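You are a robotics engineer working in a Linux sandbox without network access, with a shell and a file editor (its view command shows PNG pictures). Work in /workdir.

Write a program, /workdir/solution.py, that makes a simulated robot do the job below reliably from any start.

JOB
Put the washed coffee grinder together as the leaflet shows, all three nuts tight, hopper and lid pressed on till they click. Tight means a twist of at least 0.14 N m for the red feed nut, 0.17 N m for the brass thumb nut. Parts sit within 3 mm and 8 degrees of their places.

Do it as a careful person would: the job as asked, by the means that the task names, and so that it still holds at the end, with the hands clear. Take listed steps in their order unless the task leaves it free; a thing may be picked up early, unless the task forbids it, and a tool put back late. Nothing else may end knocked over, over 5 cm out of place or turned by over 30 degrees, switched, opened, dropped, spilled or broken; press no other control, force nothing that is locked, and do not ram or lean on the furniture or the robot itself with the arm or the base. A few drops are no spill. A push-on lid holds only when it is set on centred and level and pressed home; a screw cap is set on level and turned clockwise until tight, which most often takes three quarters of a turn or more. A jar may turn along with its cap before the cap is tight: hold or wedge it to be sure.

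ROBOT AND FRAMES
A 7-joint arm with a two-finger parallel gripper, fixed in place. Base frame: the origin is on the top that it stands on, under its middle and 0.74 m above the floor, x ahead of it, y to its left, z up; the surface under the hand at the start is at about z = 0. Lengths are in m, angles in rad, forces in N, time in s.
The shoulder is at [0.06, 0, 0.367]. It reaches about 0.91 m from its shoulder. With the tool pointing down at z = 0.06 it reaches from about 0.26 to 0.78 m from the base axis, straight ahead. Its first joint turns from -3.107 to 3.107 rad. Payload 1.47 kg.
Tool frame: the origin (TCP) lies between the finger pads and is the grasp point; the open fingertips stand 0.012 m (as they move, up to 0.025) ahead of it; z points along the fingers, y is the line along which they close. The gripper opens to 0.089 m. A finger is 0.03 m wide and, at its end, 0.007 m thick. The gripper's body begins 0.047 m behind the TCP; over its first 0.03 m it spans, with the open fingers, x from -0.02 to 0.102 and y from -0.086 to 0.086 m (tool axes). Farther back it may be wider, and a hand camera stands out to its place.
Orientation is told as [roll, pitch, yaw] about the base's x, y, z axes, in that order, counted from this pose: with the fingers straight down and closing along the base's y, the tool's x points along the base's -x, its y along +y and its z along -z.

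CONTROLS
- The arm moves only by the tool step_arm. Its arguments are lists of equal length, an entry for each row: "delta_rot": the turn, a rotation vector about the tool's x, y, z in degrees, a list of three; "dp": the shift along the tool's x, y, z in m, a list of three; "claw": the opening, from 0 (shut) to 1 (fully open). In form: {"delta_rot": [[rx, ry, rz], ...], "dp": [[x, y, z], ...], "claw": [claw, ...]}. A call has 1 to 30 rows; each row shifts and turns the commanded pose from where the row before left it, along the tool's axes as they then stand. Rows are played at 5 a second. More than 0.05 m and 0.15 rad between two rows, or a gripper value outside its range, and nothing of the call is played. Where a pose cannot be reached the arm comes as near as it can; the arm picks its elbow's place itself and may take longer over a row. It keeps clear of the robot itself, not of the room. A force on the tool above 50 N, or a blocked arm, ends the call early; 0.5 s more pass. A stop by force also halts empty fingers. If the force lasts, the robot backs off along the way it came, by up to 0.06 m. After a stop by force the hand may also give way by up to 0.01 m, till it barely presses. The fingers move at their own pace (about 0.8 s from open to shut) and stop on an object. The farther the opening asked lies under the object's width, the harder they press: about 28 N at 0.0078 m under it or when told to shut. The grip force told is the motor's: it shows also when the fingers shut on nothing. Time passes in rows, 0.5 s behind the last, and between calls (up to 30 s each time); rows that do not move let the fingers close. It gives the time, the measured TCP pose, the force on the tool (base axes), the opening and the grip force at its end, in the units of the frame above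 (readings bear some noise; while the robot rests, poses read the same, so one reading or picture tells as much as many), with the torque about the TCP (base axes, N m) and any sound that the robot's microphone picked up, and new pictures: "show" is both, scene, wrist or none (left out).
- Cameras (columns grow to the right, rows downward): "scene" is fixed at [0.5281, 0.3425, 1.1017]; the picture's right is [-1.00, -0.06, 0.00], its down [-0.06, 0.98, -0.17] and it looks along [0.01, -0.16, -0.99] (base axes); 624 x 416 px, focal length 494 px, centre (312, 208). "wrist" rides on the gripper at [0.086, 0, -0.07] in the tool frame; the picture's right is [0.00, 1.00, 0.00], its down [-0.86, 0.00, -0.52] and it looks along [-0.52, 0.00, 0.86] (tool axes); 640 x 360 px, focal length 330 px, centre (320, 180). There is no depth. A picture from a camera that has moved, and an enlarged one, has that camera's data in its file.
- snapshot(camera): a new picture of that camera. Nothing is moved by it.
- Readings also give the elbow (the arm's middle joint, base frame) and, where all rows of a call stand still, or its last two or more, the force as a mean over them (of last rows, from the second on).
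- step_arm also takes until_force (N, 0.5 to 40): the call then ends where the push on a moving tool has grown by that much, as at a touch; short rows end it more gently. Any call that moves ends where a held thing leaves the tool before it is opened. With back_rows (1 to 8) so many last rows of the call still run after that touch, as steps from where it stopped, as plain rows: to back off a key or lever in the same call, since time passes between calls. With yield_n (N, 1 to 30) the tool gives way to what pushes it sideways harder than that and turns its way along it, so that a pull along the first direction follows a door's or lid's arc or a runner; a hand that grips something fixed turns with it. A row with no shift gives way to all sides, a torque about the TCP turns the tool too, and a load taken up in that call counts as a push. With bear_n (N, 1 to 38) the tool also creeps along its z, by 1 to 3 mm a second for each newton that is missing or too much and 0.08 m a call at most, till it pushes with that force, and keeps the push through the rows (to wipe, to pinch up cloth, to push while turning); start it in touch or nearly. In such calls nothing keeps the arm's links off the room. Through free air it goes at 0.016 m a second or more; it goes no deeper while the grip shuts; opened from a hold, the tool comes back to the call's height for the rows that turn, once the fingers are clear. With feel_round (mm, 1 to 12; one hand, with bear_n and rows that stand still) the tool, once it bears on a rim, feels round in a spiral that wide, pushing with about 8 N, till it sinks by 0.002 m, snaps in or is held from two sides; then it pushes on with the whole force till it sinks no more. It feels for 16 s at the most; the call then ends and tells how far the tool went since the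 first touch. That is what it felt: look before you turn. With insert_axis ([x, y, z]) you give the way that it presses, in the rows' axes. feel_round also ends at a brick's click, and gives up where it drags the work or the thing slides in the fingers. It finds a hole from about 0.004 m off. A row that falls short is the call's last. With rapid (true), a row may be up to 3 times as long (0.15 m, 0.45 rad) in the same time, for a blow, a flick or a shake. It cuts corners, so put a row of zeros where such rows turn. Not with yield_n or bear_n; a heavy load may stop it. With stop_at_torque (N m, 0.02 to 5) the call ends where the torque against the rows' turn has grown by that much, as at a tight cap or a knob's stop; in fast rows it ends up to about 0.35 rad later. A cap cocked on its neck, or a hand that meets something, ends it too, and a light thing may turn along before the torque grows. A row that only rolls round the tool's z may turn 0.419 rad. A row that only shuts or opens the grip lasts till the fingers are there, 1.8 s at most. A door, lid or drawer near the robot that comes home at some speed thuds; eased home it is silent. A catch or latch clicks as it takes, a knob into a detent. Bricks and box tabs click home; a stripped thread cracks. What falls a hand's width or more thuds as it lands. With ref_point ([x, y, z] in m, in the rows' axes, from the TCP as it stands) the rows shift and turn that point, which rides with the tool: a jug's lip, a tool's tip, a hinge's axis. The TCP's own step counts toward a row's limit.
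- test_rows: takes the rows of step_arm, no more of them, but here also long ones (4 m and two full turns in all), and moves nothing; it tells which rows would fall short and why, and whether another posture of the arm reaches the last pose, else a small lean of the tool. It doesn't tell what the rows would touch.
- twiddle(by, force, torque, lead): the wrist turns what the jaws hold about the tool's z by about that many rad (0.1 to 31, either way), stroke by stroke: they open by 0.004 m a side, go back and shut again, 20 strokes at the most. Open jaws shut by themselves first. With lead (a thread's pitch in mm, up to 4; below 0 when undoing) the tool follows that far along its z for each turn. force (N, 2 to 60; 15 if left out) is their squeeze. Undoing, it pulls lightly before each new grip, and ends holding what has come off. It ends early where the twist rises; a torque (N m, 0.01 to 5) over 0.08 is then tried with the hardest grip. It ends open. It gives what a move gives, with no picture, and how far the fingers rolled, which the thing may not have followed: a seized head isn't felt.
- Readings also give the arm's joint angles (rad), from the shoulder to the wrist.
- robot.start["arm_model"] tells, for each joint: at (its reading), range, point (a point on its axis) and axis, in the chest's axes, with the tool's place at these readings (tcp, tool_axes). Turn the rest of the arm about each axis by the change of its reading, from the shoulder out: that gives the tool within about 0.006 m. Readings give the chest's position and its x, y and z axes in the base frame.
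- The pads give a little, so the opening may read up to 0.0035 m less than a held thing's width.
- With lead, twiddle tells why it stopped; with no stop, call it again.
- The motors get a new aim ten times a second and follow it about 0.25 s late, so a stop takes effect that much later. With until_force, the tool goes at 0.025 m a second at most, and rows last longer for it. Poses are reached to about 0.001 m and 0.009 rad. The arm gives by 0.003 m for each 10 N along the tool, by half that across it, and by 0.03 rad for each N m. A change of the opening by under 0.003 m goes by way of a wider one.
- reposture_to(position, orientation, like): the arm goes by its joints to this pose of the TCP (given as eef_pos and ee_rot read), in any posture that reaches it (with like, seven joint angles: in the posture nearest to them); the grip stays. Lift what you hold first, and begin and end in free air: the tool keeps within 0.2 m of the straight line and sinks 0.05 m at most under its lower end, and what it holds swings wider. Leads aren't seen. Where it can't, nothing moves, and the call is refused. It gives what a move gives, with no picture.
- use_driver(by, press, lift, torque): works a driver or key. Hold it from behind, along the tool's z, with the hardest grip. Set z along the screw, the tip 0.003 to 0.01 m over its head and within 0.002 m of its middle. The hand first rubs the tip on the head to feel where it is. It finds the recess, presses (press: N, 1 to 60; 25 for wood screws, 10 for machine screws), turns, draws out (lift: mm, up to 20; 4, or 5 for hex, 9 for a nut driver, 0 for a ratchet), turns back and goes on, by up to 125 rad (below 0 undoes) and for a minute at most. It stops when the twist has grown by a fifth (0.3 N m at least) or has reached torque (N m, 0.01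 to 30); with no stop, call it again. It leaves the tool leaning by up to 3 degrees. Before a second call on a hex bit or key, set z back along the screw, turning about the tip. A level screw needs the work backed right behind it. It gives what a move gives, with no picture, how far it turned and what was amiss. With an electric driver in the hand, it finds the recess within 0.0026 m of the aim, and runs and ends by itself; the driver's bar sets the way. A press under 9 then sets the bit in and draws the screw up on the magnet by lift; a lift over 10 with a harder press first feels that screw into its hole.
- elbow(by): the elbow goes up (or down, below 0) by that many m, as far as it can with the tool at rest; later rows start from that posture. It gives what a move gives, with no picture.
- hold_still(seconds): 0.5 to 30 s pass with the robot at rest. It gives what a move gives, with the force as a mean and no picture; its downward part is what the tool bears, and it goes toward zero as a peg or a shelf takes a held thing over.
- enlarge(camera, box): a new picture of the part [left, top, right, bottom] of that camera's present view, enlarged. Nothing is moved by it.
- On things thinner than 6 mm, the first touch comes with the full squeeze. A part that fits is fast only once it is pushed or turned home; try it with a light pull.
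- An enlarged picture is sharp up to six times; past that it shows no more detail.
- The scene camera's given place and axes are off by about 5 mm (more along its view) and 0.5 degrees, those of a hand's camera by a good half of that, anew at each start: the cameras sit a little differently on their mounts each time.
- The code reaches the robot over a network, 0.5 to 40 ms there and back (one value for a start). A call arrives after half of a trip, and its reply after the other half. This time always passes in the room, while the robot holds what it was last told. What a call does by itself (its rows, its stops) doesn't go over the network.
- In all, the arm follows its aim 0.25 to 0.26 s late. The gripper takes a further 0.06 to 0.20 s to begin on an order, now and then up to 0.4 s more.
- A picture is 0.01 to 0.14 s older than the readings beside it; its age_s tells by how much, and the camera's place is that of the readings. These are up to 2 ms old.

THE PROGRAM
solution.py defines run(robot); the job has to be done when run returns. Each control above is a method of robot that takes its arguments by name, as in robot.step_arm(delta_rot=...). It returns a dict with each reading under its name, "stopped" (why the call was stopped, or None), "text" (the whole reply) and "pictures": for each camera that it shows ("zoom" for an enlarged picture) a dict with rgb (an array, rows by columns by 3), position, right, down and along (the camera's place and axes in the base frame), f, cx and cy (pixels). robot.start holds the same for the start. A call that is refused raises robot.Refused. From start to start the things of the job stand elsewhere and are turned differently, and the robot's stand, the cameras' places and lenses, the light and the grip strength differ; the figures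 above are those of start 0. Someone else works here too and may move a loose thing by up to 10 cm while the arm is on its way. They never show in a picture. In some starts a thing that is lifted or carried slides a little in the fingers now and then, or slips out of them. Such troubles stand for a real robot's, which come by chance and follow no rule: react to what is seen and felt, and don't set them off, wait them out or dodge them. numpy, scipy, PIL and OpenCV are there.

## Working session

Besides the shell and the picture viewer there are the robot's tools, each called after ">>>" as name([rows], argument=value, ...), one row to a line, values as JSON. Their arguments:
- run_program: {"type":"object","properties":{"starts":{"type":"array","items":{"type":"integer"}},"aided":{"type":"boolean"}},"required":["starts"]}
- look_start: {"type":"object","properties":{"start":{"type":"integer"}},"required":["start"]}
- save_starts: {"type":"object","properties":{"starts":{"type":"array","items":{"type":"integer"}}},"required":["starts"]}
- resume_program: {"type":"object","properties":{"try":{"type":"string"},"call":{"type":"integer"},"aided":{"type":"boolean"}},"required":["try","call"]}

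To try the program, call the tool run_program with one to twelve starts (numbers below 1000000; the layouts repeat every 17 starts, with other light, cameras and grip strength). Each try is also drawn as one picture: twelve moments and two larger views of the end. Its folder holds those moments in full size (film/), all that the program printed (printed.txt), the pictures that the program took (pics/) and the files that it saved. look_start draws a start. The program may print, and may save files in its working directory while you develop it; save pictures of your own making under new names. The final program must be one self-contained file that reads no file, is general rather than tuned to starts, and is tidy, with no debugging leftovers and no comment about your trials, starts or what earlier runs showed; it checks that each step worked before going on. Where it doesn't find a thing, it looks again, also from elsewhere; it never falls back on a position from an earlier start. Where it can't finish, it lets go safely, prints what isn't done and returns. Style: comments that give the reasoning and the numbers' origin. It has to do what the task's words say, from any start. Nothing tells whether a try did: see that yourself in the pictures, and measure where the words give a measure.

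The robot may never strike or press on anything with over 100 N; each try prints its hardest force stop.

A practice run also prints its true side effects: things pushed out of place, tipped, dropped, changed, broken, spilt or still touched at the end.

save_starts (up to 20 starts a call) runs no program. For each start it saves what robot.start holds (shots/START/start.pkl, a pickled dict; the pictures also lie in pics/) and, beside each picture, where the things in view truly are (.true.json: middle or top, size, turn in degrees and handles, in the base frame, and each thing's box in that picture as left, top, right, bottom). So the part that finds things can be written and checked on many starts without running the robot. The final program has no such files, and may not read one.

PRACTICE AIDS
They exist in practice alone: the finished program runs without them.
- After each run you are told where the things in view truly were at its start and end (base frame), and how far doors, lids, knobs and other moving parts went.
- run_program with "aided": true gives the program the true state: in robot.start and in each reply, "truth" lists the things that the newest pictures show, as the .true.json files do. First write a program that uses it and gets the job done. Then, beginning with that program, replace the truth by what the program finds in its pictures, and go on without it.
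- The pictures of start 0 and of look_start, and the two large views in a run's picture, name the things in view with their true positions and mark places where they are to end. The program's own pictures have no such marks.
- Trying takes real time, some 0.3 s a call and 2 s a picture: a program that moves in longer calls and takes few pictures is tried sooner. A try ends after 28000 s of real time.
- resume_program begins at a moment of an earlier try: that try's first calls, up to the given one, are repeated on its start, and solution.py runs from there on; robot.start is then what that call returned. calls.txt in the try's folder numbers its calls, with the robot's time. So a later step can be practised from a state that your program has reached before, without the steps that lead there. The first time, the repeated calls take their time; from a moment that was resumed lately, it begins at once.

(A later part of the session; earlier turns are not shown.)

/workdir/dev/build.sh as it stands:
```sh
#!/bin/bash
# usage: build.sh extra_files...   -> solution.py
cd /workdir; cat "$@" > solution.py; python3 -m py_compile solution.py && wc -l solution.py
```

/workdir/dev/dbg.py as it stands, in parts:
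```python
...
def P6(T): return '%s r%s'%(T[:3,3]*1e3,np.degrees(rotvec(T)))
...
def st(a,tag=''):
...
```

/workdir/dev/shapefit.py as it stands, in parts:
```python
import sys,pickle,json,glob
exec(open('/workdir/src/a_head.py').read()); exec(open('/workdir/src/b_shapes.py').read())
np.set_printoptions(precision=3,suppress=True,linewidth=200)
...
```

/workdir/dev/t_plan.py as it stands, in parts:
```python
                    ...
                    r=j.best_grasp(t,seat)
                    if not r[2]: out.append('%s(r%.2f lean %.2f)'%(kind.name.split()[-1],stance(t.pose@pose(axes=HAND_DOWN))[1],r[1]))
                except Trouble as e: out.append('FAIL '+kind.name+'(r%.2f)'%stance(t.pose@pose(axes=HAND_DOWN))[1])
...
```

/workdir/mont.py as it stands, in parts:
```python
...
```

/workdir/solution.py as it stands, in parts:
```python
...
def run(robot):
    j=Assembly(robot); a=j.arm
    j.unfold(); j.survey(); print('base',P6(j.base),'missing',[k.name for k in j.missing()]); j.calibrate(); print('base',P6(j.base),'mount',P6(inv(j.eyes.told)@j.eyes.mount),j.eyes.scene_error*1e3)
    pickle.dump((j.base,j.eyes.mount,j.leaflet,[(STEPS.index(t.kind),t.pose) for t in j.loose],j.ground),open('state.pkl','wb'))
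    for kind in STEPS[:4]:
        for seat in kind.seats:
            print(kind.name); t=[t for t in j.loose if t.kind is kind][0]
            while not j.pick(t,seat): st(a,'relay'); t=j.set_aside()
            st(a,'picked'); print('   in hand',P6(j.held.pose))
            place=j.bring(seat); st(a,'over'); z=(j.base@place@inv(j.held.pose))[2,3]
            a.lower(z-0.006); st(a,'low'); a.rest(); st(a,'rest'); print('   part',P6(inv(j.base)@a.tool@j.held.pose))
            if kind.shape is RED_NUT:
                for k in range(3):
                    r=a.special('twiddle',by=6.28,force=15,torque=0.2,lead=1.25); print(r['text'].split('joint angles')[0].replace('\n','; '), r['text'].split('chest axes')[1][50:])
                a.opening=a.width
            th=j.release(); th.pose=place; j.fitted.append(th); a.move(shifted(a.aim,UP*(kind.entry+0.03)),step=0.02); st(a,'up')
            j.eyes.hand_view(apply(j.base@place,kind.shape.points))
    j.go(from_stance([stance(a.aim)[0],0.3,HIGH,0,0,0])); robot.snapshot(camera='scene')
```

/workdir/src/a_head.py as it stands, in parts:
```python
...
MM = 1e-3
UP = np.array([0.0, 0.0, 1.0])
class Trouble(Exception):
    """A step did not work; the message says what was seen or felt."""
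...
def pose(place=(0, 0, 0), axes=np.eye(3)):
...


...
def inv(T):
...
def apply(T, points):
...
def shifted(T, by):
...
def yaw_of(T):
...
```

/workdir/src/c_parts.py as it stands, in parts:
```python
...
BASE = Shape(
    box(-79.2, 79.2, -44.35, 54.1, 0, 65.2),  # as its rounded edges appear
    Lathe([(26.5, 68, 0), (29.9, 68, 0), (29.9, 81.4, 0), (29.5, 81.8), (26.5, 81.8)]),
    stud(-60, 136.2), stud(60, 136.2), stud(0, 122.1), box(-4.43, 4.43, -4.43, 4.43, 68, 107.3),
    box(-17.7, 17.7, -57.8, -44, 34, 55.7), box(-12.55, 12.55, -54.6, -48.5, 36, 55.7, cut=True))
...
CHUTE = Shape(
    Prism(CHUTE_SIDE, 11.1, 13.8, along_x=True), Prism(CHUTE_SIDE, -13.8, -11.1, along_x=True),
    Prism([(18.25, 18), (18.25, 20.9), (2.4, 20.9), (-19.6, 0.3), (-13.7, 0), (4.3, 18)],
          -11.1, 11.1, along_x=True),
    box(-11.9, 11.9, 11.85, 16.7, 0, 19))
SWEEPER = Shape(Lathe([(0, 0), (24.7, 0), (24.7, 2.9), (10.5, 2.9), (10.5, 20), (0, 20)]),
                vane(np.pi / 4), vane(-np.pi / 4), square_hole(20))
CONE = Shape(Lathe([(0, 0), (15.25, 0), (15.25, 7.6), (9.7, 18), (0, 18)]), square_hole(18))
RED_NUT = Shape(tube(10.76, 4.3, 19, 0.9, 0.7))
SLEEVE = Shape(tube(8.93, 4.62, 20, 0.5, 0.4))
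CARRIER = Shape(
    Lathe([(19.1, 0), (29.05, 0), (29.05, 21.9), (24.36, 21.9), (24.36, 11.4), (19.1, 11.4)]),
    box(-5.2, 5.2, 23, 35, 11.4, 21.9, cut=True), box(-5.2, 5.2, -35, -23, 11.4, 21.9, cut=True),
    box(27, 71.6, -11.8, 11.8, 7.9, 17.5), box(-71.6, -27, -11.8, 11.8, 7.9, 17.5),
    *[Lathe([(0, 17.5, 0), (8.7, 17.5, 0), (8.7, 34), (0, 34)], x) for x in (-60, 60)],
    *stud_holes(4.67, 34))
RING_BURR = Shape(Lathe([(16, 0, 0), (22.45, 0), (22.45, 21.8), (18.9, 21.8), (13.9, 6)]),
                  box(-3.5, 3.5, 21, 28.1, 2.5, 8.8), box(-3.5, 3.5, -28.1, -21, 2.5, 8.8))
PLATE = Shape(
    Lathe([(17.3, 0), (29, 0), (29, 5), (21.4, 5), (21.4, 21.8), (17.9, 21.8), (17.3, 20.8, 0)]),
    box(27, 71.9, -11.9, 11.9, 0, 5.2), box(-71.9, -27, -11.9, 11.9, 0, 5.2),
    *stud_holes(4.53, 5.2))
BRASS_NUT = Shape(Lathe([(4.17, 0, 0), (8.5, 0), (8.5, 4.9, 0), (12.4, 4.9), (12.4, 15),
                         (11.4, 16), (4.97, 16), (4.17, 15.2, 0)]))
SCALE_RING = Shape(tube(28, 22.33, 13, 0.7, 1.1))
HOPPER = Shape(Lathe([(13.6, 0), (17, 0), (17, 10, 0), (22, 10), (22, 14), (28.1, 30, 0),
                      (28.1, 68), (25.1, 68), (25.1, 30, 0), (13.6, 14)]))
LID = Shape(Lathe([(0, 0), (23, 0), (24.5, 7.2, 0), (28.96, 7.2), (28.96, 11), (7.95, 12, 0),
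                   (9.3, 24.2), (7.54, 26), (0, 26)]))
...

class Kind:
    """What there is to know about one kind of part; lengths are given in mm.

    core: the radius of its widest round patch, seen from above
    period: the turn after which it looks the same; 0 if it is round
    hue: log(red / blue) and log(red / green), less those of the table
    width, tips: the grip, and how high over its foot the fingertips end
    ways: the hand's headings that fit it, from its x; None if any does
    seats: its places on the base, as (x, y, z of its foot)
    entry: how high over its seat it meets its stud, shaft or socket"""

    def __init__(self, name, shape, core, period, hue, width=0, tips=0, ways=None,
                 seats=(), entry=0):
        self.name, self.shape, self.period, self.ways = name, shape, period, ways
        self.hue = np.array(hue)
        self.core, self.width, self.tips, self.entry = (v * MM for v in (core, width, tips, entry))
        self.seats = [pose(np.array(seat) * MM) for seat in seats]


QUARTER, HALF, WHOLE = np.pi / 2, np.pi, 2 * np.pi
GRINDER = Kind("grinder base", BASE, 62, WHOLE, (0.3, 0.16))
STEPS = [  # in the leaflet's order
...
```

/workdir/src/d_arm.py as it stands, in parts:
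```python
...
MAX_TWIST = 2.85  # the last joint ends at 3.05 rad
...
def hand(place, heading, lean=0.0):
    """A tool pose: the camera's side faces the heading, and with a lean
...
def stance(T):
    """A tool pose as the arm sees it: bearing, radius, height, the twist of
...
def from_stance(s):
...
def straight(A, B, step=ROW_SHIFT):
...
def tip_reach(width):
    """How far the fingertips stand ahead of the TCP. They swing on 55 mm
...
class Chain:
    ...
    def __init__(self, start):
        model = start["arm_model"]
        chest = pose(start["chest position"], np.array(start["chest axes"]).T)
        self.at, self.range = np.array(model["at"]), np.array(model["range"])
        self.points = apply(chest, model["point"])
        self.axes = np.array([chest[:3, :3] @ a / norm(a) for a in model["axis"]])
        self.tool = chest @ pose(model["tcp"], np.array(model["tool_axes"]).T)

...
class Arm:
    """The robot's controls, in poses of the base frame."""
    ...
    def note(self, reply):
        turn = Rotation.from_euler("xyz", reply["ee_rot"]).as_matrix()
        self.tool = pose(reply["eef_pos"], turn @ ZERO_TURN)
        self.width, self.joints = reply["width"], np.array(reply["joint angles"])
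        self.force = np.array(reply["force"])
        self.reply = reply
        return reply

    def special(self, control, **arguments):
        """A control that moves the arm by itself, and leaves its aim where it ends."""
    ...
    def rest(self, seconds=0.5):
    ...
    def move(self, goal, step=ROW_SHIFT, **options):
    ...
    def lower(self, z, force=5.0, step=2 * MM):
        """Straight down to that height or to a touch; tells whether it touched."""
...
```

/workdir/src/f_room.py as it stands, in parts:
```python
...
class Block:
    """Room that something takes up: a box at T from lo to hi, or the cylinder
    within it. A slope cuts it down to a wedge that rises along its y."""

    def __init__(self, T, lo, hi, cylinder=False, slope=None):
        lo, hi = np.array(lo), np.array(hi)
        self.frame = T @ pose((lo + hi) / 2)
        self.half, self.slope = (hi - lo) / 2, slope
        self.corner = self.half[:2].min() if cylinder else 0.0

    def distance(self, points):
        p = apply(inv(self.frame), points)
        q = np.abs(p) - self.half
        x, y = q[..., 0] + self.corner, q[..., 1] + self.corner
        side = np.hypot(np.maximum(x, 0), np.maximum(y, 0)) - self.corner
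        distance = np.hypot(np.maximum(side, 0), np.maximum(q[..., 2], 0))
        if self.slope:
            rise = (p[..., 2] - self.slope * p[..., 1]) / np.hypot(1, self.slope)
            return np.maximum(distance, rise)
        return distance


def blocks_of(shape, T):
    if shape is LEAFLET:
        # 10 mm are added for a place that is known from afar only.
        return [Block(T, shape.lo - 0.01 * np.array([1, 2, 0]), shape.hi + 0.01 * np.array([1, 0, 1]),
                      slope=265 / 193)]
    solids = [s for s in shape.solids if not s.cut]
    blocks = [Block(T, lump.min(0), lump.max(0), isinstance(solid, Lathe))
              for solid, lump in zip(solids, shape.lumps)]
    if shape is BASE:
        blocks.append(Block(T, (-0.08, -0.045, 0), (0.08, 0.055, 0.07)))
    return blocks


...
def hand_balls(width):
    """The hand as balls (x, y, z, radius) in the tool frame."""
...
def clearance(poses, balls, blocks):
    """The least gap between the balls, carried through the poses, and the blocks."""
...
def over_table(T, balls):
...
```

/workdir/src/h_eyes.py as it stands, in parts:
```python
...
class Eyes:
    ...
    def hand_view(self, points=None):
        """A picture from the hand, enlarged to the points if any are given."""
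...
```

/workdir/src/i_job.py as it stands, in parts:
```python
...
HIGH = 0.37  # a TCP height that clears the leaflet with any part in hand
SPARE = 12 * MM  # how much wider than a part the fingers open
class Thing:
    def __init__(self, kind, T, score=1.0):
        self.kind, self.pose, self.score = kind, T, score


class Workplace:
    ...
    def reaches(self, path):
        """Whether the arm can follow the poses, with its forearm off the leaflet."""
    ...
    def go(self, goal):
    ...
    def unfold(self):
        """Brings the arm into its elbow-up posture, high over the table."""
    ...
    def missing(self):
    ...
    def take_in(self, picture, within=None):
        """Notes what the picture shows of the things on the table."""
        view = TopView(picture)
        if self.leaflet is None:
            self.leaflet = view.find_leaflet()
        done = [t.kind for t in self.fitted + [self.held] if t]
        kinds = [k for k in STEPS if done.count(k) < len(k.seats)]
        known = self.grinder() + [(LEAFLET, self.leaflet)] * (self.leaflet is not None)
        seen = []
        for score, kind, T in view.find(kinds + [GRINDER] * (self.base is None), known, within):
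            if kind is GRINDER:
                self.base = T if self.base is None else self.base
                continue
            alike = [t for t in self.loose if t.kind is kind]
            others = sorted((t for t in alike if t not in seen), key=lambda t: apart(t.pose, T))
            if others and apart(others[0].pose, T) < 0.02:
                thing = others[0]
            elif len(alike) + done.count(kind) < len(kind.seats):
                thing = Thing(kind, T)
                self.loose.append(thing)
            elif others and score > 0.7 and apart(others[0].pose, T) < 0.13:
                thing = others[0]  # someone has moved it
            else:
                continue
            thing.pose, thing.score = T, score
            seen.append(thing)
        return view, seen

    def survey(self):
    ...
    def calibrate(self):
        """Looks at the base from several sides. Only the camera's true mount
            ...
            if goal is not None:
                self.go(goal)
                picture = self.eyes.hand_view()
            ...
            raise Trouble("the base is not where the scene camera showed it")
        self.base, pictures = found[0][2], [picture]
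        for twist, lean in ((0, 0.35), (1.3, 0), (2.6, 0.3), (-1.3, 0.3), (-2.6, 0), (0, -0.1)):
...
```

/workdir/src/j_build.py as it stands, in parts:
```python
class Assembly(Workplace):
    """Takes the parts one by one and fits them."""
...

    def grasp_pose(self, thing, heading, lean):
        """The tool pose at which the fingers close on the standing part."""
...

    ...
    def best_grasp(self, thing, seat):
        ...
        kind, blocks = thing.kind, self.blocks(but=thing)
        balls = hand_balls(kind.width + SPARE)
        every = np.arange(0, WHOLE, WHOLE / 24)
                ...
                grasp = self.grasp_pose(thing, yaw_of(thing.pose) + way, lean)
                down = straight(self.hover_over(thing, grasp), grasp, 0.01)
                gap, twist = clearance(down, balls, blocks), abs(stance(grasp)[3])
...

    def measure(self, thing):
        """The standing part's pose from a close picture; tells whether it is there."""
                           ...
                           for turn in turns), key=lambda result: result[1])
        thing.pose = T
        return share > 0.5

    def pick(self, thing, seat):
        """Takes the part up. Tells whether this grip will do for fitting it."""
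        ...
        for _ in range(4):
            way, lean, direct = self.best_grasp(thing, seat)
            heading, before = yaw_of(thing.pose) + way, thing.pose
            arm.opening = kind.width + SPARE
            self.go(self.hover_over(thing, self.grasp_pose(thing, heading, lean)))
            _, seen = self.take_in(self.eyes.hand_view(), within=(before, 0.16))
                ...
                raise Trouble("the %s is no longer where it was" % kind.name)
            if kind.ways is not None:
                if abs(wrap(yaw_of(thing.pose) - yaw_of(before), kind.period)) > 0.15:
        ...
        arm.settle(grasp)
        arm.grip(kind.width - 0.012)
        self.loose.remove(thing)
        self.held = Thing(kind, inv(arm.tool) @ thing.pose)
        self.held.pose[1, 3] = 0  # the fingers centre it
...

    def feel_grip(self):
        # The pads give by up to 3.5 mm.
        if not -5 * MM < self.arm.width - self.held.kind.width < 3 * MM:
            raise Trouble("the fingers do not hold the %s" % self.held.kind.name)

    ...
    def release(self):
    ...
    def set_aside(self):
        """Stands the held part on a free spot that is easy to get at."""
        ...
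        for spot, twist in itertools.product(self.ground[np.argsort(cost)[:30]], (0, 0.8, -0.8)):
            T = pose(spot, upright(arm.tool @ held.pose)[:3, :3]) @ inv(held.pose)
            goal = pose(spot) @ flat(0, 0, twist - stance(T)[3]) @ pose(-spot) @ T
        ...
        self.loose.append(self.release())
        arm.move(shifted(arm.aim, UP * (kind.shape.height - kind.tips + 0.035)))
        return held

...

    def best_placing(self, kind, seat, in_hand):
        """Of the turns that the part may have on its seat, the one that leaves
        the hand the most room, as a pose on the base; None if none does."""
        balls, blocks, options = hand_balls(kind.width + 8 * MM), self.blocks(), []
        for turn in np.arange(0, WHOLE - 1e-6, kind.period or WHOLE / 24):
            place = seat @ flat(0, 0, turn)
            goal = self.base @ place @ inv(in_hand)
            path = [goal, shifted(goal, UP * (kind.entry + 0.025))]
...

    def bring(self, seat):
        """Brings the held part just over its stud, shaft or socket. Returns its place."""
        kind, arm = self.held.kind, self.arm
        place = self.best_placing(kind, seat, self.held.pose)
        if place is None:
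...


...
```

```bash
cd /workdir; python3 - <<'E'
import re
def sub(f,a,b,n=1):
    s=open(f).read(); assert a in s,(f,a); open(f,'w').write(s.replace(a,b) if n==0 else s.replace(a,b,n))
f='src/c_parts.py'
s=open(f).read(); s=s[:s.index('class Kind:')]
s+='''class Grip:
    """One way to hold a part: how wide it is there, how high over its foot the
    fingertips end (both given in mm), and the hand's headings, from the part's x."""

    def __init__(self, width, tips, ways=np.arange(0, WHOLE, WHOLE / 24)):
        self.width, self.tips, self.ways = width * MM, tips * MM, np.array(ways)
        self.any_way = len(ways) == 24


class Kind:
    """What there is to know about one kind of part; lengths are given in mm.

    core: the radius of its widest round patch, seen from above
    period: the turn after which it looks the same; 0 if it is round
    hue: log(red / blue) and log(red / green), less those of the table
    grips: the first is for fitting it, any others for fetching it
    seats: its places on the base, as (x, y, z of its foot)
    entry: how high over its seat it meets its stud, shaft or socket"""

    def __init__(self, name, shape, core, period, hue, grips=(), seats=(), entry=0):
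        self.name, self.shape, self.period, self.grips = name, shape, period, grips
        self.hue, self.core, self.entry = np.array(hue), core * MM, entry * MM
        self.seats = [pose(np.array(seat) * MM) for seat in seats]


GRINDER = Kind("grinder base", BASE, 62, WHOLE, (0.3, 0.16))
STEPS = [  # in the leaflet's order
    Kind("grounds chute", CHUTE, 17, WHOLE, (0.23, 0.12),
         [Grip(27.6, 18, (QUARTER, -QUARTER)), Grip(37, 2, (0, HALF))], [(0, -65.8, 37.7)], 18),
    Kind("grounds sweeper", SWEEPER, 25, QUARTER, (0.45, 0.2), [Grip(21, 10)], [(0, 0, 70)], 52),
    Kind("cone burr", CONE, 15, QUARTER, (0.05, 0.03), [Grip(30.5, 1.5)], [(0, 0, 90)], 32),
    Kind("red feed nut", RED_NUT, 11, 0, (0.93, 0.7), [Grip(21.5, 4)], [(0, 0, 108)], 14),
    Kind("spacer sleeve", SLEEVE, 9, 0, (0.21, 0.11), [Grip(17.9, 5)],
         [(-60, 0, 70), (60, 0, 70)], 66),
    Kind("burr carrier", CARRIER, 29, HALF, (0.3, 0.13),
         [Grip(57.5, 6, (0, HALF)), Grip(57.5, 6, (0.3, -0.3, HALF + 0.3, HALF - 0.3)),
          Grip(57.5, 6, (0.55, -0.55, HALF + 0.55, HALF - 0.55))], [(0, 0, 82)], 46),
    Kind("ring burr", RING_BURR, 23, HALF, (0.1, 0.06), [Grip(45.5, 12)], [(0, 0, 93.4)], 34),
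    Kind("throat plate", PLATE, 29, HALF, (0.3, 0.15), [Grip(42.8, 7)], [(0, 0, 116)], 20),
    Kind("brass thumb nut", BRASS_NUT, 12.4, 0, (1.2, 0.33), [Grip(24.8, 4)],
         [(-60, 0, 121), (60, 0, 121)], 15),
    Kind("orange scale ring", SCALE_RING, 28, 0, (0.8, 0.38), [Grip(56, 2)], [(0, 0, 121)], 17),
    Kind("bean hopper", HOPPER, 28, 0, (0.45, 0.21), [Grip(56.2, 42)], [(0, 0, 128)], 10),
    Kind("grinder lid", LID, 29, 0, (0.32, 0.16), [Grip(18.6, 13)], [(0, 0, 189)], 7)]

'''
open(f,'w').write(s)
sub('src/a_head.py',"UP = np","QUARTER, HALF, WHOLE = np.pi / 2, np.pi, 2 * np.pi\nUP = np")
f='src/f_room.py'
sub(f,'''    within it. A slope cuts it down to a wedge that rises along its y."""

    def __init__(self, T, lo, hi, cylinder=False, slope=None):''','''    within it, less its bore. A slope cuts it down to a wedge that rises along its y."""

    def __init__(self, T, lo, hi, cylinder=False, bore=0.0, slope=None):''')
sub(f,"self.half, self.slope = (hi - lo) / 2, slope","self.half, self.bore, self.slope = (hi - lo) / 2, bore, slope")
sub(f,"        distance = np.hypot(np.maximum(side","        if self.bore:\n            side = np.maximum(side, self.bore - np.hypot(p[..., 0], p[..., 1]))\n        distance = np.hypot(np.maximum(side")
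sub(f,'''Block(T, lump.min(0), lump.max(0), isinstance(solid, Lathe))
''','''Block(T, lump.min(0), lump.max(0), True, solid.profile[:, 0].min() * MM)
              if isinstance(solid, Lathe) else Block(T, lump.min(0), lump.max(0))
''')
f='src/i_job.py'
sub(f,'''    def __init__(self, kind, T, score=1.0):
        self.kind, self.pose, self.score = kind, T, score''','''    def __init__(self, kind, T, grip=None):
        self.kind, self.pose, self.grip = kind, T, grip''')
sub(f,"thing.pose, thing.score = T, score","thing.pose = T")
f='src/j_build.py'
s=open(f).read()
a=s.index('    def grasp_pose'); b=s.index('    def measure')
s=s[:a]+'''    def grasp_pose(self, thing, grip, heading, lean):
        """The tool pose at which the fingers close on the standing part."""
        # The fingers' lowest edge ends at the part's grip height; leaning,
        # that is a corner, which then goes 8 mm past the part's axis.
        corner = np.array([-15 * MM * np.sign(lean), 0, tip_reach(grip.width)])
        T = hand((0, 0, 0), heading, lean)
        past = -8 * MM * np.sign(lean) * np.array([np.cos(heading), np.sin(heading), 0])
        return shifted(T, apply(thing.pose, (0, 0, grip.tips)) + past - T[:3, :3] @ corner)

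    def hover_over(self, kind, grip, grasp):
        return shifted(grasp, UP * (kind.shape.height - grip.tips + 0.035))

    def best_grasp(self, thing, seat):
        """The upright grasp with the most room from which the part can go on its
        seat; failing that, the least leaning one. Returns (grip, way, lean, direct)."""
        kind, blocks = thing.kind, self.blocks(but=thing)
        leans = (0, 0.12, -0.12, 0.22, -0.22, 0.32, -0.32, 0.42, -0.42, 0.52, -0.52, 0.62, -0.62)
        for direct, lean, grip in [(True, 0, kind.grips[0])] + list(
                itertools.product([False], leans, kind.grips)):
            balls, options = hand_balls(grip.width + SPARE), []
            for way in grip.ways:
                grasp = self.grasp_pose(thing, grip, yaw_of(thing.pose) + way, lean)
                down = straight(self.hover_over(kind, grip, grasp), grasp, 0.01)
                gap, twist = clearance(down, balls, blocks), abs(stance(grasp)[3])
                if (gap > 3 * MM and twist < MAX_TWIST
                        and over_table(grasp, balls[balls[:, 3] > 0]) > 4 * MM):
                    options.append((twist * MM - min(gap, 0.015), way, grasp))
            for _, way, grasp in sorted(options, key=lambda option: option[0]):
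                held = Thing(kind, inv(grasp) @ thing.pose, grip)
                if (self.reaches([grasp, self.hover_over(kind, grip, grasp)])
                        and (not direct or self.best_placing(held, seat) is not None)):
                    return grip, way, lean, direct
        raise Trouble("the hand cannot get at the %s" % kind.name)

'''+s[b:]
s=s.replace("way, lean, direct = self.best_grasp","grip, way, lean, direct = self.best_grasp")
s=s.replace("self.hover_over(thing, ","self.hover_over(kind, grip, ").replace("self.grasp_pose(thing, heading","self.grasp_pose(thing, grip, heading")
s=s.replace("arm.opening = kind.width + SPARE","arm.opening = grip.width + SPARE").replace("if kind.ways is not None:","if not grip.any_way:").replace("arm.grip(kind.width - 0.012)","arm.grip(grip.width - 0.012)")
s=s.replace("Thing(kind, inv(arm.tool) @ thing.pose)","Thing(kind, inv(arm.tool) @ thing.pose, grip)").replace("self.held.kind.width","self.held.grip.width")
s=s.replace("balls = hand_balls(kind.width + SPARE)","balls = hand_balls(held.grip.width + SPARE)").replace("arm.move(shifted(arm.aim, UP * (kind.shape.height - kind.tips + 0.035)))","arm.move(self.hover_over(kind, held.grip, arm.aim))")
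s=s.replace("def best_placing(self, kind, seat, in_hand):","def best_placing(self, held, seat):").replace("balls, blocks, options = hand_balls(kind.width + 8 * MM), self.blocks(), []","kind, options = held.kind, []\n        balls, blocks = hand_balls(held.grip.width + 8 * MM), self.blocks()").replace("inv(in_hand)","inv(held.pose)").replace("self.best_placing(kind, seat, self.held.pose)","self.best_placing(self.held, seat)")
open(f,'w').write(s)
sub('dev/t_plan.py',"if not r[2]:","if not r[3]:"); sub('dev/t_plan.py',"[1],r[1]))","[1],r[2]))")
E
export OMP_NUM_THREADS=1; python3 dev/t_plan.py 0 5 15 16; dev/build.sh src/*.py dev/dbg.py dev/x_first.py
```

```text
0 14 True base r0.32 7s ['chute(r0.35 lean 0.00)', 'sweeper(r0.52 lean 0.00)', 'burr(r0.78 lean 0.32)', 'nut(r0.20 lean 0.12)', 'nut(r0.15 lean -0.32)']
5 14 False base r0.43 9s ['chute(r0.27 lean 0.00)', 'sweeper(r0.73 lean 0.12)', 'nut(r0.81 lean 0.52)', 'burr(r0.77 lean 0.32)', 'nut(r0.20 lean -0.12)']
15 14 False base r0.46 8s ['chute(r0.37 lean 0.00)', 'sweeper(r0.30 lean 0.00)', 'burr(r0.75 lean 0.22)', 'burr(r0.77 lean 0.32)', 'nut(r0.21 lean 0.12)', 'lid(r0.15 lean -0.32)']
16 14 False base r0.46 8s ['chute(r0.34 lean 0.00)', 'sweeper(r0.63 lean 0.00)', 'sleeve(r0.74 lean 0.22)', 'burr(r0.82 lean 0.52)', 'lid(r0.17 lean -0.32)']
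1411 solution.py
```

```bash
cd /workdir; sed -i 's/grip.width + 8 \* MM/grip.width + LOOSE/' src/j_build.py; sed -i 's/^SPARE = 12 \* MM.*/SPARE, LOOSE = 12 * MM, 6 * MM  # how much wider than a part the fingers take it, and leave it/' src/i_job.py; export OMP_NUM_THREADS=1; python3 dev/t_plan.py 0; 
cat > dev/x_first.py <<'E'
def run(robot):
    j=Assembly(robot); a=j.arm
    j.unfold(); j.survey(); print('base',P6(j.base),'missing',[k.name for k in j.missing()]); j.calibrate(); print('base',P6(j.base),'mount',P6(inv(j.eyes.told)@j.eyes.mount),j.eyes.scene_error*1e3)
    pickle.dump((j.base,j.eyes.mount,j.leaflet,[(STEPS.index(t.kind),t.pose) for t in j.loose],j.ground),open('state.pkl','wb'))
    r=robot.test_rows(delta_rot=[[0,0,0],[0,0,0]],dp=[[0,0,0.05],[0.7,0,0]],claw=[1,1]); print({k:v for k,v in r.items() if k!='pictures'})
    r=robot.test_rows(delta_rot=[[0,0,0]],dp=[[0,0,0.05]],claw=[1]); print({k:v for k,v in r.items() if k!='pictures'})
    for kind in STEPS[:4]:
        for seat in kind.seats:
            print(kind.name); t=[t for t in j.loose if t.kind is kind][0]
            while not j.pick(t,seat): st(a,'relay'); t=j.set_aside()
            st(a,'picked'); print('   in hand',P6(j.held.pose))
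            place=j.bring(seat); st(a,'over'); z=(j.base@place@inv(j.held.pose))[2,3]
            a.lower(z-0.006); st(a,'low'); a.rest(); st(a,'rest'); print('   part',P6(inv(j.base)@a.tool@j.held.pose))
            if kind.shape is RED_NUT:
                for k in range(3):
                    r=a.special('twiddle',by=6.28,force=15,torque=0.2,lead=1.25); print(r['text'].split('joint angles')[0].replace('\n','; '), r['text'].split('chest axes')[1][50:])
                a.opening=a.width
            th=j.release(); th.pose=place; j.fitted.append(th); a.move(shifted(a.aim,UP*(kind.entry+0.03)),step=0.02); st(a,'up')
            j.eyes.hand_view(apply(j.base@place,kind.shape.points))
    j.go(from_stance([stance(a.aim)[0],0.3,HIGH,0,0,0])); robot.snapshot(camera='scene')
E
dev/build.sh src/*.py dev/dbg.py dev/x_first.py
```

```text
0 14 True base r0.32 6s ['chute(r0.35 lean 0.00)', 'burr(r0.78 lean 0.32)', 'nut(r0.20 lean 0.12)', 'nut(r0.15 lean -0.32)']
1413 solution.py
```

>>> run_program(starts=[0])

```text
start 0: the program crashed; ended at 164 s after 120 calls; force stops 0; side effects: none; picture: runs/010_start0/film.png
truly, at the start (base frame, m): grinder base middle [0.371, 0.076, 0.068], turned 91.0 degrees; grounds sweeper middle [0.544, 0.2, 0.01], turned 5.0 degrees; cone burr middle [0.615, 0.178, 0.009], turned -43.0 degrees; spacer sleeve middle [0.458, 0.223, 0.01], turned -65.0 degrees; spacer sleeve middle [0.366, 0.218, 0.01], turned -15.0 degrees; burr carrier middle [0.507, 0.041, 0.017], turned 107.0 degrees; ring burr middle [0.842, 0.0, 0.011], turned 112.0 degrees; throat plate middle [0.681, 0.007, 0.011], turned 109.0 degrees; orange scale ring middle [0.444, -0.115, 0.007], turned -146.0 degrees; grounds chute middle [0.409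, -0.041, 0.016], turned 111.0 degrees; red feed nut middle [0.691, 0.17, 0.01], turned 111.0 degrees; brass thumb nut middle [0.219, 0.128, 0.008], turned -148.0 degrees; brass thumb nut middle [0.204, -0.045, 0.008], turned 1.0 degrees; bean hopper middle [0.203, 0.299, 0.034], turned -81.0 degrees; grinder lid middle [0.294, 0.217, 0.013], turned -6.0 degrees; leaflet middle [0.733, -0.214, 0.133], turned -176.0 degrees
truly, at the end (base frame, m): grinder base middle [0.371, 0.076, 0.068], turned 91.0 degrees; grounds sweeper middle [0.544, 0.2, 0.01], turned 5.0 degrees; cone burr middle [0.615, 0.178, 0.009], turned -43.0 degrees; spacer sleeve middle [0.458, 0.223, 0.01], turned -65.0 degrees; spacer sleeve middle [0.366, 0.218, 0.01], turned -15.0 degrees; burr carrier middle [0.507, 0.041, 0.017], turned 107.0 degrees; ring burr middle [0.842, 0.0, 0.011], turned 112.0 degrees; throat plate middle [0.681, 0.007, 0.011], turned 109.0 degrees; orange scale ring middle [0.444, -0.115, 0.007], turned -146.0 degrees; grounds chute middle [0.322, -0.131, 0.014], turned 37.0 degrees; red feed nut middle [0.691, 0.17, 0.01], turned 111.0 degrees; brass thumb nut middle [0.219, 0.128, 0.008], turned -148.0 degrees; brass thumb nut middle [0.204, -0.045, 0.008], turned 1.0 degrees; bean hopper middle [0.203, 0.299, 0.034], turned -81.0 degrees; grinder lid middle [0.294, 0.217, 0.013], turned -6.0 degrees; leaflet middle [0.733, -0.214, 0.133], turned -176.0 degrees
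base [374.81  79.98  -0.  ] r[ 0.   -0.   90.48] missing []
   fit1 fit_mount share 0.81 delta [-1.66 -0.73 -0.01] r[ 0.   0.  -0.1]
   fit2 fit_mount share 0.83 delta [ 1.66 -0.41 -0.  ] r[-0.   -0.    0.03]
   fit3 fit_mount share 0.85 delta [ 0.05  0.14 -0.06] r[ 0.    0.   -0.19]
   fit4 fit_mount share 0.87 delta [ 0.05  0.03 -0.05] r[ 0.   0.  -0.2]
   fit5 fit_mount share 0.88 delta [-0.   -0.01 -0.23] r[0. 0. 0.]
   fit6 fit_mount share 0.86 delta [ 0.02 -0.04 -0.03] r[0.   0.   0.16]
   fit7 fit_mount share 0.80 delta [0.   0.   0.06] r[-0.    0.   -0.01]
base [369.68  75.48  -0.31] r[ 0.    0.   90.41] mount [ 0.8  -2.72  3.05] r[-0.38  0.01  0.26] [5.14 4.5  0.  ]
{'stopped': None, 'text': 'would fall short: row 2 (row 2: the arm is stretched; short by 0.342 m and 0.0 rad; no clear posture reaches the last pose from here)', 'would fall short': 'row 2 (row 2: the arm is stretched; short by 0.342 m and 0.0 rad; no clear posture reaches the last pose from here)'}
{'stopped': None, 'text': 'every row is in reach', 'every row is in reach': ''}
grounds chute
   fit8 measure share 0.94 delta [ 0.06  0.07 -0.  ] r[-0.    0.   -0.02]
   relay t68 p [408.3 -39.5  92.6] err [-0.22  1.62  1.23] w 37.5 F [ 0.5  0.1 -0.2] q3 0.46  []
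   fit9 measure share 0.92 delta [-0.55  0.32 -0.  ] r[-0.   -0.   -2.38]
   relay t95 p [ 316.1 -162.6   91.4] err [ 0.89  1.82 -0.59] w 28.0 F [ 0.3  0.3 -1.3] q3 0.78  []
   fit10 measure share 0.93 delta [-0.11  0.11 -0.  ] r[-0.   -0.   -0.12]
   relay t119 p [ 315.1 -162.    92.5] err [-1.9   1.24  0.51] w 27.9 F [0.3 0.  0.5] q3 0.50  []
   fit11 measure share 0.93 delta [-0.13  0.11  0.  ] r[ 0.   -0.    0.02]
   relay t142 p [ 313.2 -167.    91.9] err [-0.89 -0.77 -0.09] w 27.8 F [-0.4 -1.5 -0.6] q3 0.61  []
   fit12 measure share 0.92 delta [ 0.04 -0.04  0.  ] r[-0.   -0.   -0.08]
Traceback (most recent call last):
  File "solution.py", line 1403, in run
    while not j.pick(t,seat): st(a,'relay'); t=j.set_aside()
              ~~~~~~^^^^^^^^
  File "solution.py", line 1284, in pick
    self.feel_grip()
    ~~~~~~~~~~~~~~^^
  File "solution.py", line 1290, in feel_grip
    raise Trouble("the fingers do not hold the %s" % self.held.kind.name)
<run_path>.Trouble: the fingers do not hold the grounds chute
```

```bash
cd /workdir/runs/010_start0; python3 ../../mont.py /tmp/a.png 3 0.6 fit008.jpg fit009.jpg fit010.jpg fit011.jpg fit012.jpg; tail -22 calls.txt; ls film
```

```text
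99 137.7 s step_arm
100 138.5 s step_arm
101 140.4 s step_arm
102 141.8 s step_arm
103 143.4 s step_arm
104 147.4 s step_arm
105 148.9 s step_arm
106 149.8 s step_arm
107 151.1 s step_arm
108 152.1 s hold_still
109 152.2 s snapshot
110 153.6 s hold_still
111 153.6 s enlarge
112 154.5 s step_arm
113 157.0 s step_arm
114 157.7 s step_arm
115 158.4 s step_arm
116 159.2 s step_arm
117 159.9 s step_arm
118 160.6 s step_arm
119 162.4 s step_arm
120 163.7 s step_arm
00_0s.png
01_13s.png
02_28s.png
03_48s.png
04_61s.png
05_75s.png
06_88s.png
07_99s.png
08_110s.png
09_131s.png
10_147s.png
11_164s.png
```

View /tmp/a.png

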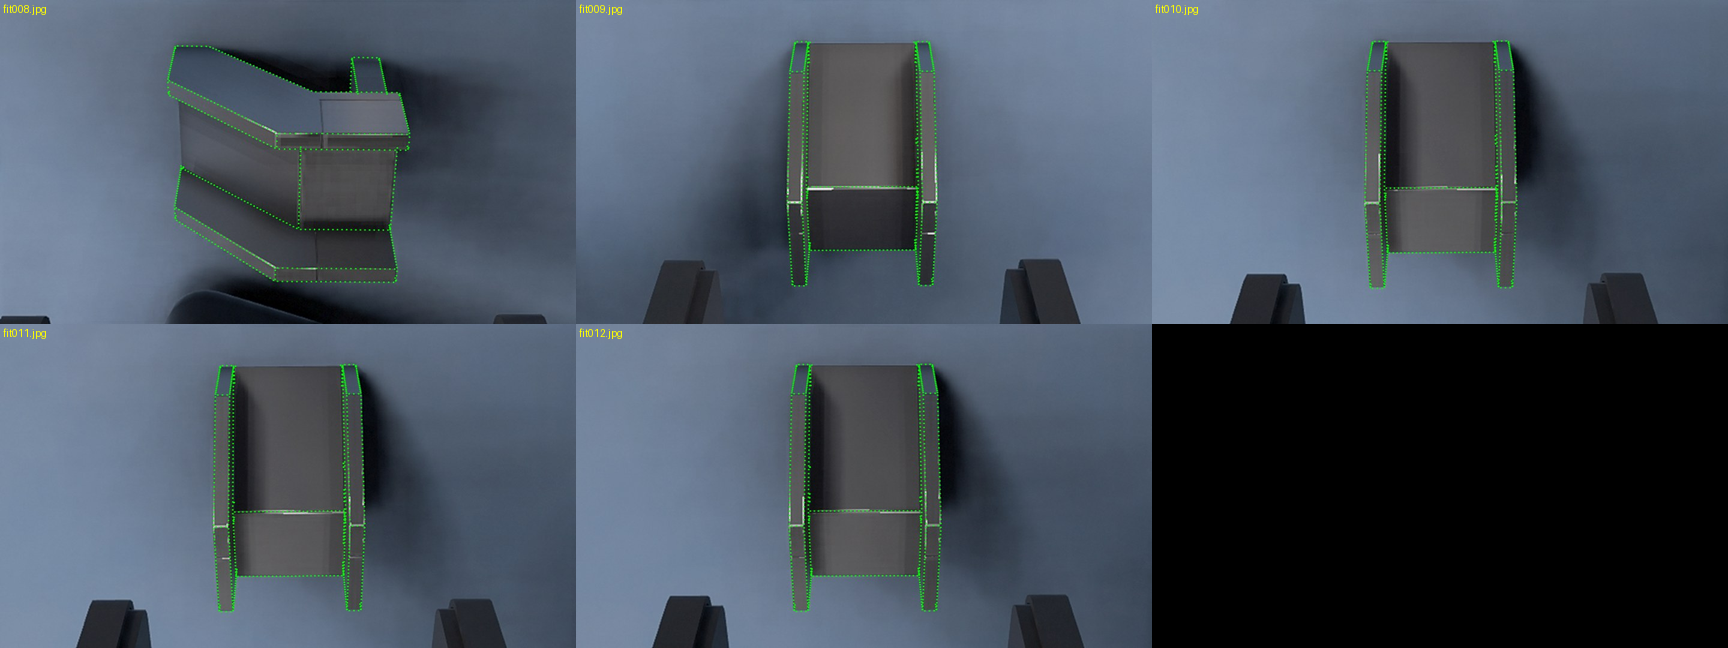

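View /workdir/runs/010_start0/film.png

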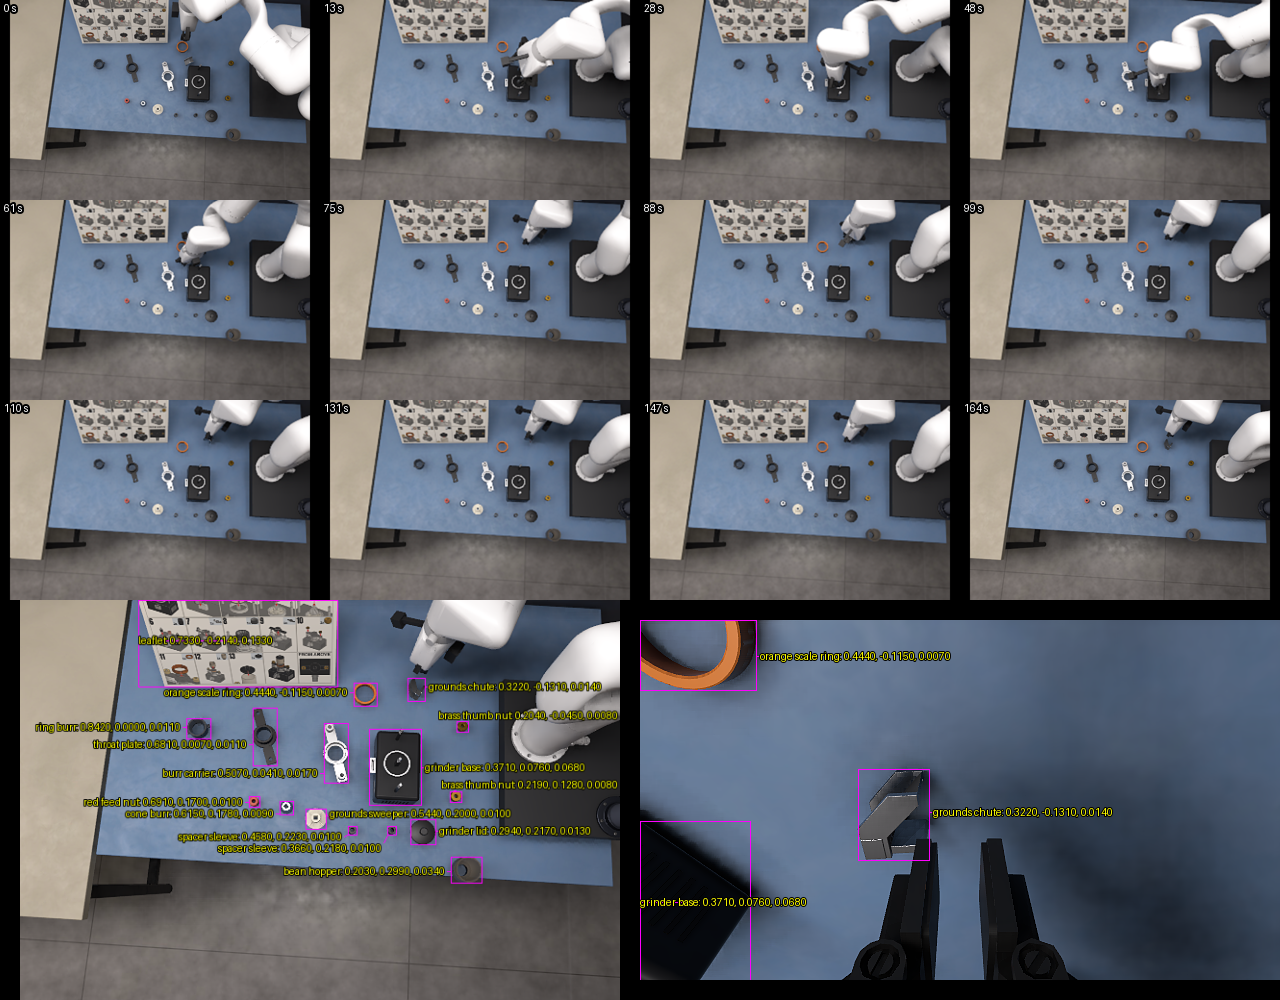

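```bash
cd /workdir; sed -i 's/Grip(27.6, 18,/Grip(27.6, 20,/' src/c_parts.py; python3 - <<'E'
s=open('/workdir/dev/dbg.py').read()
s+='''
_note=Arm.note
KNOWN={'time_s','eef_pos','ee_rot','force','wrist_torque','width','gripper_force','joint angles','elbow','chest position','chest axes','stopped','text','pictures','truth','arm_model'}
NCALL=[0]
def note(self,r):
    x={k:v for k,v in r.items() if k not in KNOWN and 'mean' not in k}
    if r.get('stopped') or x: print('     > t%.0f'%r['time_s'],'z %.1f'%(r['eef_pos'][2]*1e3),'w %.1f'%(r['width']*1e3),r.get('stopped'),x or '')
    return _note(self,r)
Arm.note=note
'''
open('/workdir/dev/dbg.py','w').write(s)
E
cat > dev/x_first.py <<'E'
def run(robot):
    j=Assembly(robot); a=j.arm
    j.unfold(); j.survey(); print('base',P6(j.base),'missing',[k.name for k in j.missing()]); j.calibrate(); print('base',P6(j.base),'mount',P6(inv(j.eyes.told)@j.eyes.mount),j.eyes.scene_error*1e3)
    for kind in STEPS[:4]:
        for seat in kind.seats:
            print(kind.name); t=[t for t in j.loose if t.kind is kind][0]
            for _ in range(2):
                if j.pick(t,seat): break
                st(a,'relay'); t=j.set_aside()
            st(a,'picked'); print('   in hand',P6(j.held.pose))
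            place=j.bring(seat); st(a,'over'); z=(j.base@place@inv(j.held.pose))[2,3]
            a.lower(z-0.006); st(a,'low'); a.rest(); st(a,'rest'); print('   part',P6(inv(j.base)@a.tool@j.held.pose))
            if kind.shape is RED_NUT:
                for k in range(3):
                    r=a.special('twiddle',by=6.28,force=15,torque=0.2,lead=1.25)
                a.opening=a.width
            th=j.release(); th.pose=place; j.fitted.append(th); a.move(shifted(a.aim,UP*(kind.entry+0.03)),step=0.02); st(a,'up')
            j.eyes.hand_view(apply(j.base@place,kind.shape.points))
    j.go(from_stance([stance(a.aim)[0],0.3,HIGH,0,0,0])); robot.snapshot(camera='scene')
E
dev/build.sh src/*.py dev/dbg.py dev/x_first.py
```

```text
1421 solution.py
```

>>> run_program(starts=[0], aided=true)

```text
start 0: the program ran to its end; ended at 292 s after 159 calls; force stops 0; side effects: none; picture: runs/011_start0/film.png
truly, at the start (base frame, m): grinder base middle [0.371, 0.076, 0.068], turned 91.0 degrees; grounds sweeper middle [0.544, 0.2, 0.01], turned 5.0 degrees; cone burr middle [0.615, 0.178, 0.009], turned -43.0 degrees; spacer sleeve middle [0.458, 0.223, 0.01], turned -65.0 degrees; spacer sleeve middle [0.366, 0.218, 0.01], turned -15.0 degrees; burr carrier middle [0.507, 0.041, 0.017], turned 107.0 degrees; ring burr middle [0.842, 0.0, 0.011], turned 112.0 degrees; throat plate middle [0.681, 0.007, 0.011], turned 109.0 degrees; orange scale ring middle [0.444, -0.115, 0.007], turned -146.0 degrees; grounds chute middle [0.409, -0.041, 0.016], turned 111.0 degrees; red feed nut middle [0.691, 0.17, 0.01], turned 111.0 degrees; brass thumb nut middle [0.219, 0.128, 0.008], turned -148.0 degrees; brass thumb nut middle [0.204, -0.045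, 0.008], turned 1.0 degrees; bean hopper middle [0.203, 0.299, 0.034], turned -81.0 degrees; grinder lid middle [0.294, 0.217, 0.013], turned -6.0 degrees; leaflet middle [0.733, -0.214, 0.133], turned -176.0 degrees
truly, at the end (base frame, m): grinder base middle [0.371, 0.076, 0.068], turned 90.0 degrees; grounds sweeper middle [0.37, 0.076, 0.08], turned 0.0 degrees; cone burr middle [0.37, 0.075, 0.099], turned -89.0 degrees; spacer sleeve middle [0.458, 0.223, 0.01], turned -65.0 degrees; spacer sleeve middle [0.366, 0.218, 0.01], turned -15.0 degrees; burr carrier middle [0.507, 0.041, 0.017], turned 107.0 degrees; ring burr middle [0.842, 0.0, 0.011], turned 112.0 degrees; throat plate middle [0.681, 0.007, 0.011], turned 109.0 degrees; orange scale ring middle [0.444, -0.115, 0.007], turned -146.0 degrees; grounds chute middle [0.437, 0.076, 0.054], turned 90.0 degrees; red feed nut middle [0.37, 0.076, 0.121], turned 106.0 degrees; brass thumb nut middle [0.219, 0.128, 0.008], turned -148.0 degrees; brass thumb nut middle [0.204, -0.045, 0.008], turned 1.0 degrees; bean hopper middle [0.203, 0.299, 0.034], turned -81.0 degrees; grinder lid middle [0.294, 0.217, 0.013], turned -6.0 degrees
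the tool's z of": [3.316, -3.491]}
     > t188 z 28.2 w 33.5 None {"joints allow a turn about the tool's z of": [3.316, -3.491]}
     > t191 z 28.2 w 21.7 None {"joints allow a turn about the tool's z of": [3.316, -3.491]}
     > t192 z 78.2 w 21.7 None {"joints allow a turn about the tool's z of": [3.316, -3.491]}
   picked t192 p [692.8 169.8  78.2] err [ 1.51 -0.03 -0.77] w 21.7 F [-0.5  0.6 -0.4] q3 0.70  []
   in hand [ 0.07  0.   28.2 ] r[-178.39  -24.01   -0.  ]
     > t195 z 175.3 w 21.7 None {"joints allow a turn about the tool's z of": [2.967, -3.84]}
   fit16 look_in_hand share 0.83 delta [-0.37 -0.    0.18] r[ 0.01 -0.13  0.  ]
     > t197 z 151.6 w 21.7 None {"joints allow a turn about the tool's z of": [2.967, -3.84]}
     > t198 z 152.6 w 21.7 None {"joints allow a turn about the tool's z of": [2.967, -3.84]}
     > t199 z 152.7 w 21.7 None {"joints allow a turn about the tool's z of": [2.967, -3.84]}
     > t200 z 152.3 w 21.7 None {"joints allow a turn about the tool's z of": [2.967, -3.84]}
     > t200 z 152.3 w 21.7 None {"joints allow a turn about the tool's z of": [2.967, -3.84]}
   over t200 p [369.6  76.1 152.3] err [ 0.54  0.2  -0.43] w 21.7 F [0.3 0.4 1.6] q3 1.89  []
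     > t202 z 143.7 w 21.7 stopped in row 7: the force on the tool changed by as much as was asked; the commanded pose now lies on the row's line, as far along as the tool got {"joints allow a turn about the tool's z of": [2.967, -3.84], 'stopped in row 7': "the force on the tool changed by as much as was asked; the commanded pose now lies on the row's line, as far along as the tool got"}
   low t202 p [369.8  75.7 143.7] err [ 0.74 -0.2   0.  ] w 21.7 F [-0.9  0.4  1.1] q3 1.83 stopped in row 7: the force on the tool changed by as much a []
   rest t203 p [369.8  75.7 143.7] err [ 0.74 -0.2   0.  ] w 21.7 F [-1.4  2.7  1.3] q3 1.83  []
   part [ -0.06   0.09 115.29] r[ -0.27   0.02 -89.37]
     > t230 z 142.4 w 32.5 None {'fingers rolled': 6.283, 'strokes': 4}
     > t258 z 140.7 w 32.5 None {'fingers rolled': 6.283, 'strokes': 4}
     > t286 z 139.3 w 32.5 None {'fingers rolled': 6.283, 'strokes': 4}
     > t287 z 139.2 w 27.5 None {"joints allow a turn about the tool's z of": [2.967, -3.84]}
     > t288 z 183.6 w 27.5 None {"joints allow a turn about the tool's z of": [2.967, -3.84]}
   up t288 p [369.7  75.4 183.6] err [-0.1  0.2  0.3] w 27.5 F [0.  0.4 0.4] q3 1.87  []
     > t292 z 371.6 w 27.5 None {"joints allow a turn about the tool's z of": [2.967, -4.538]}
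```

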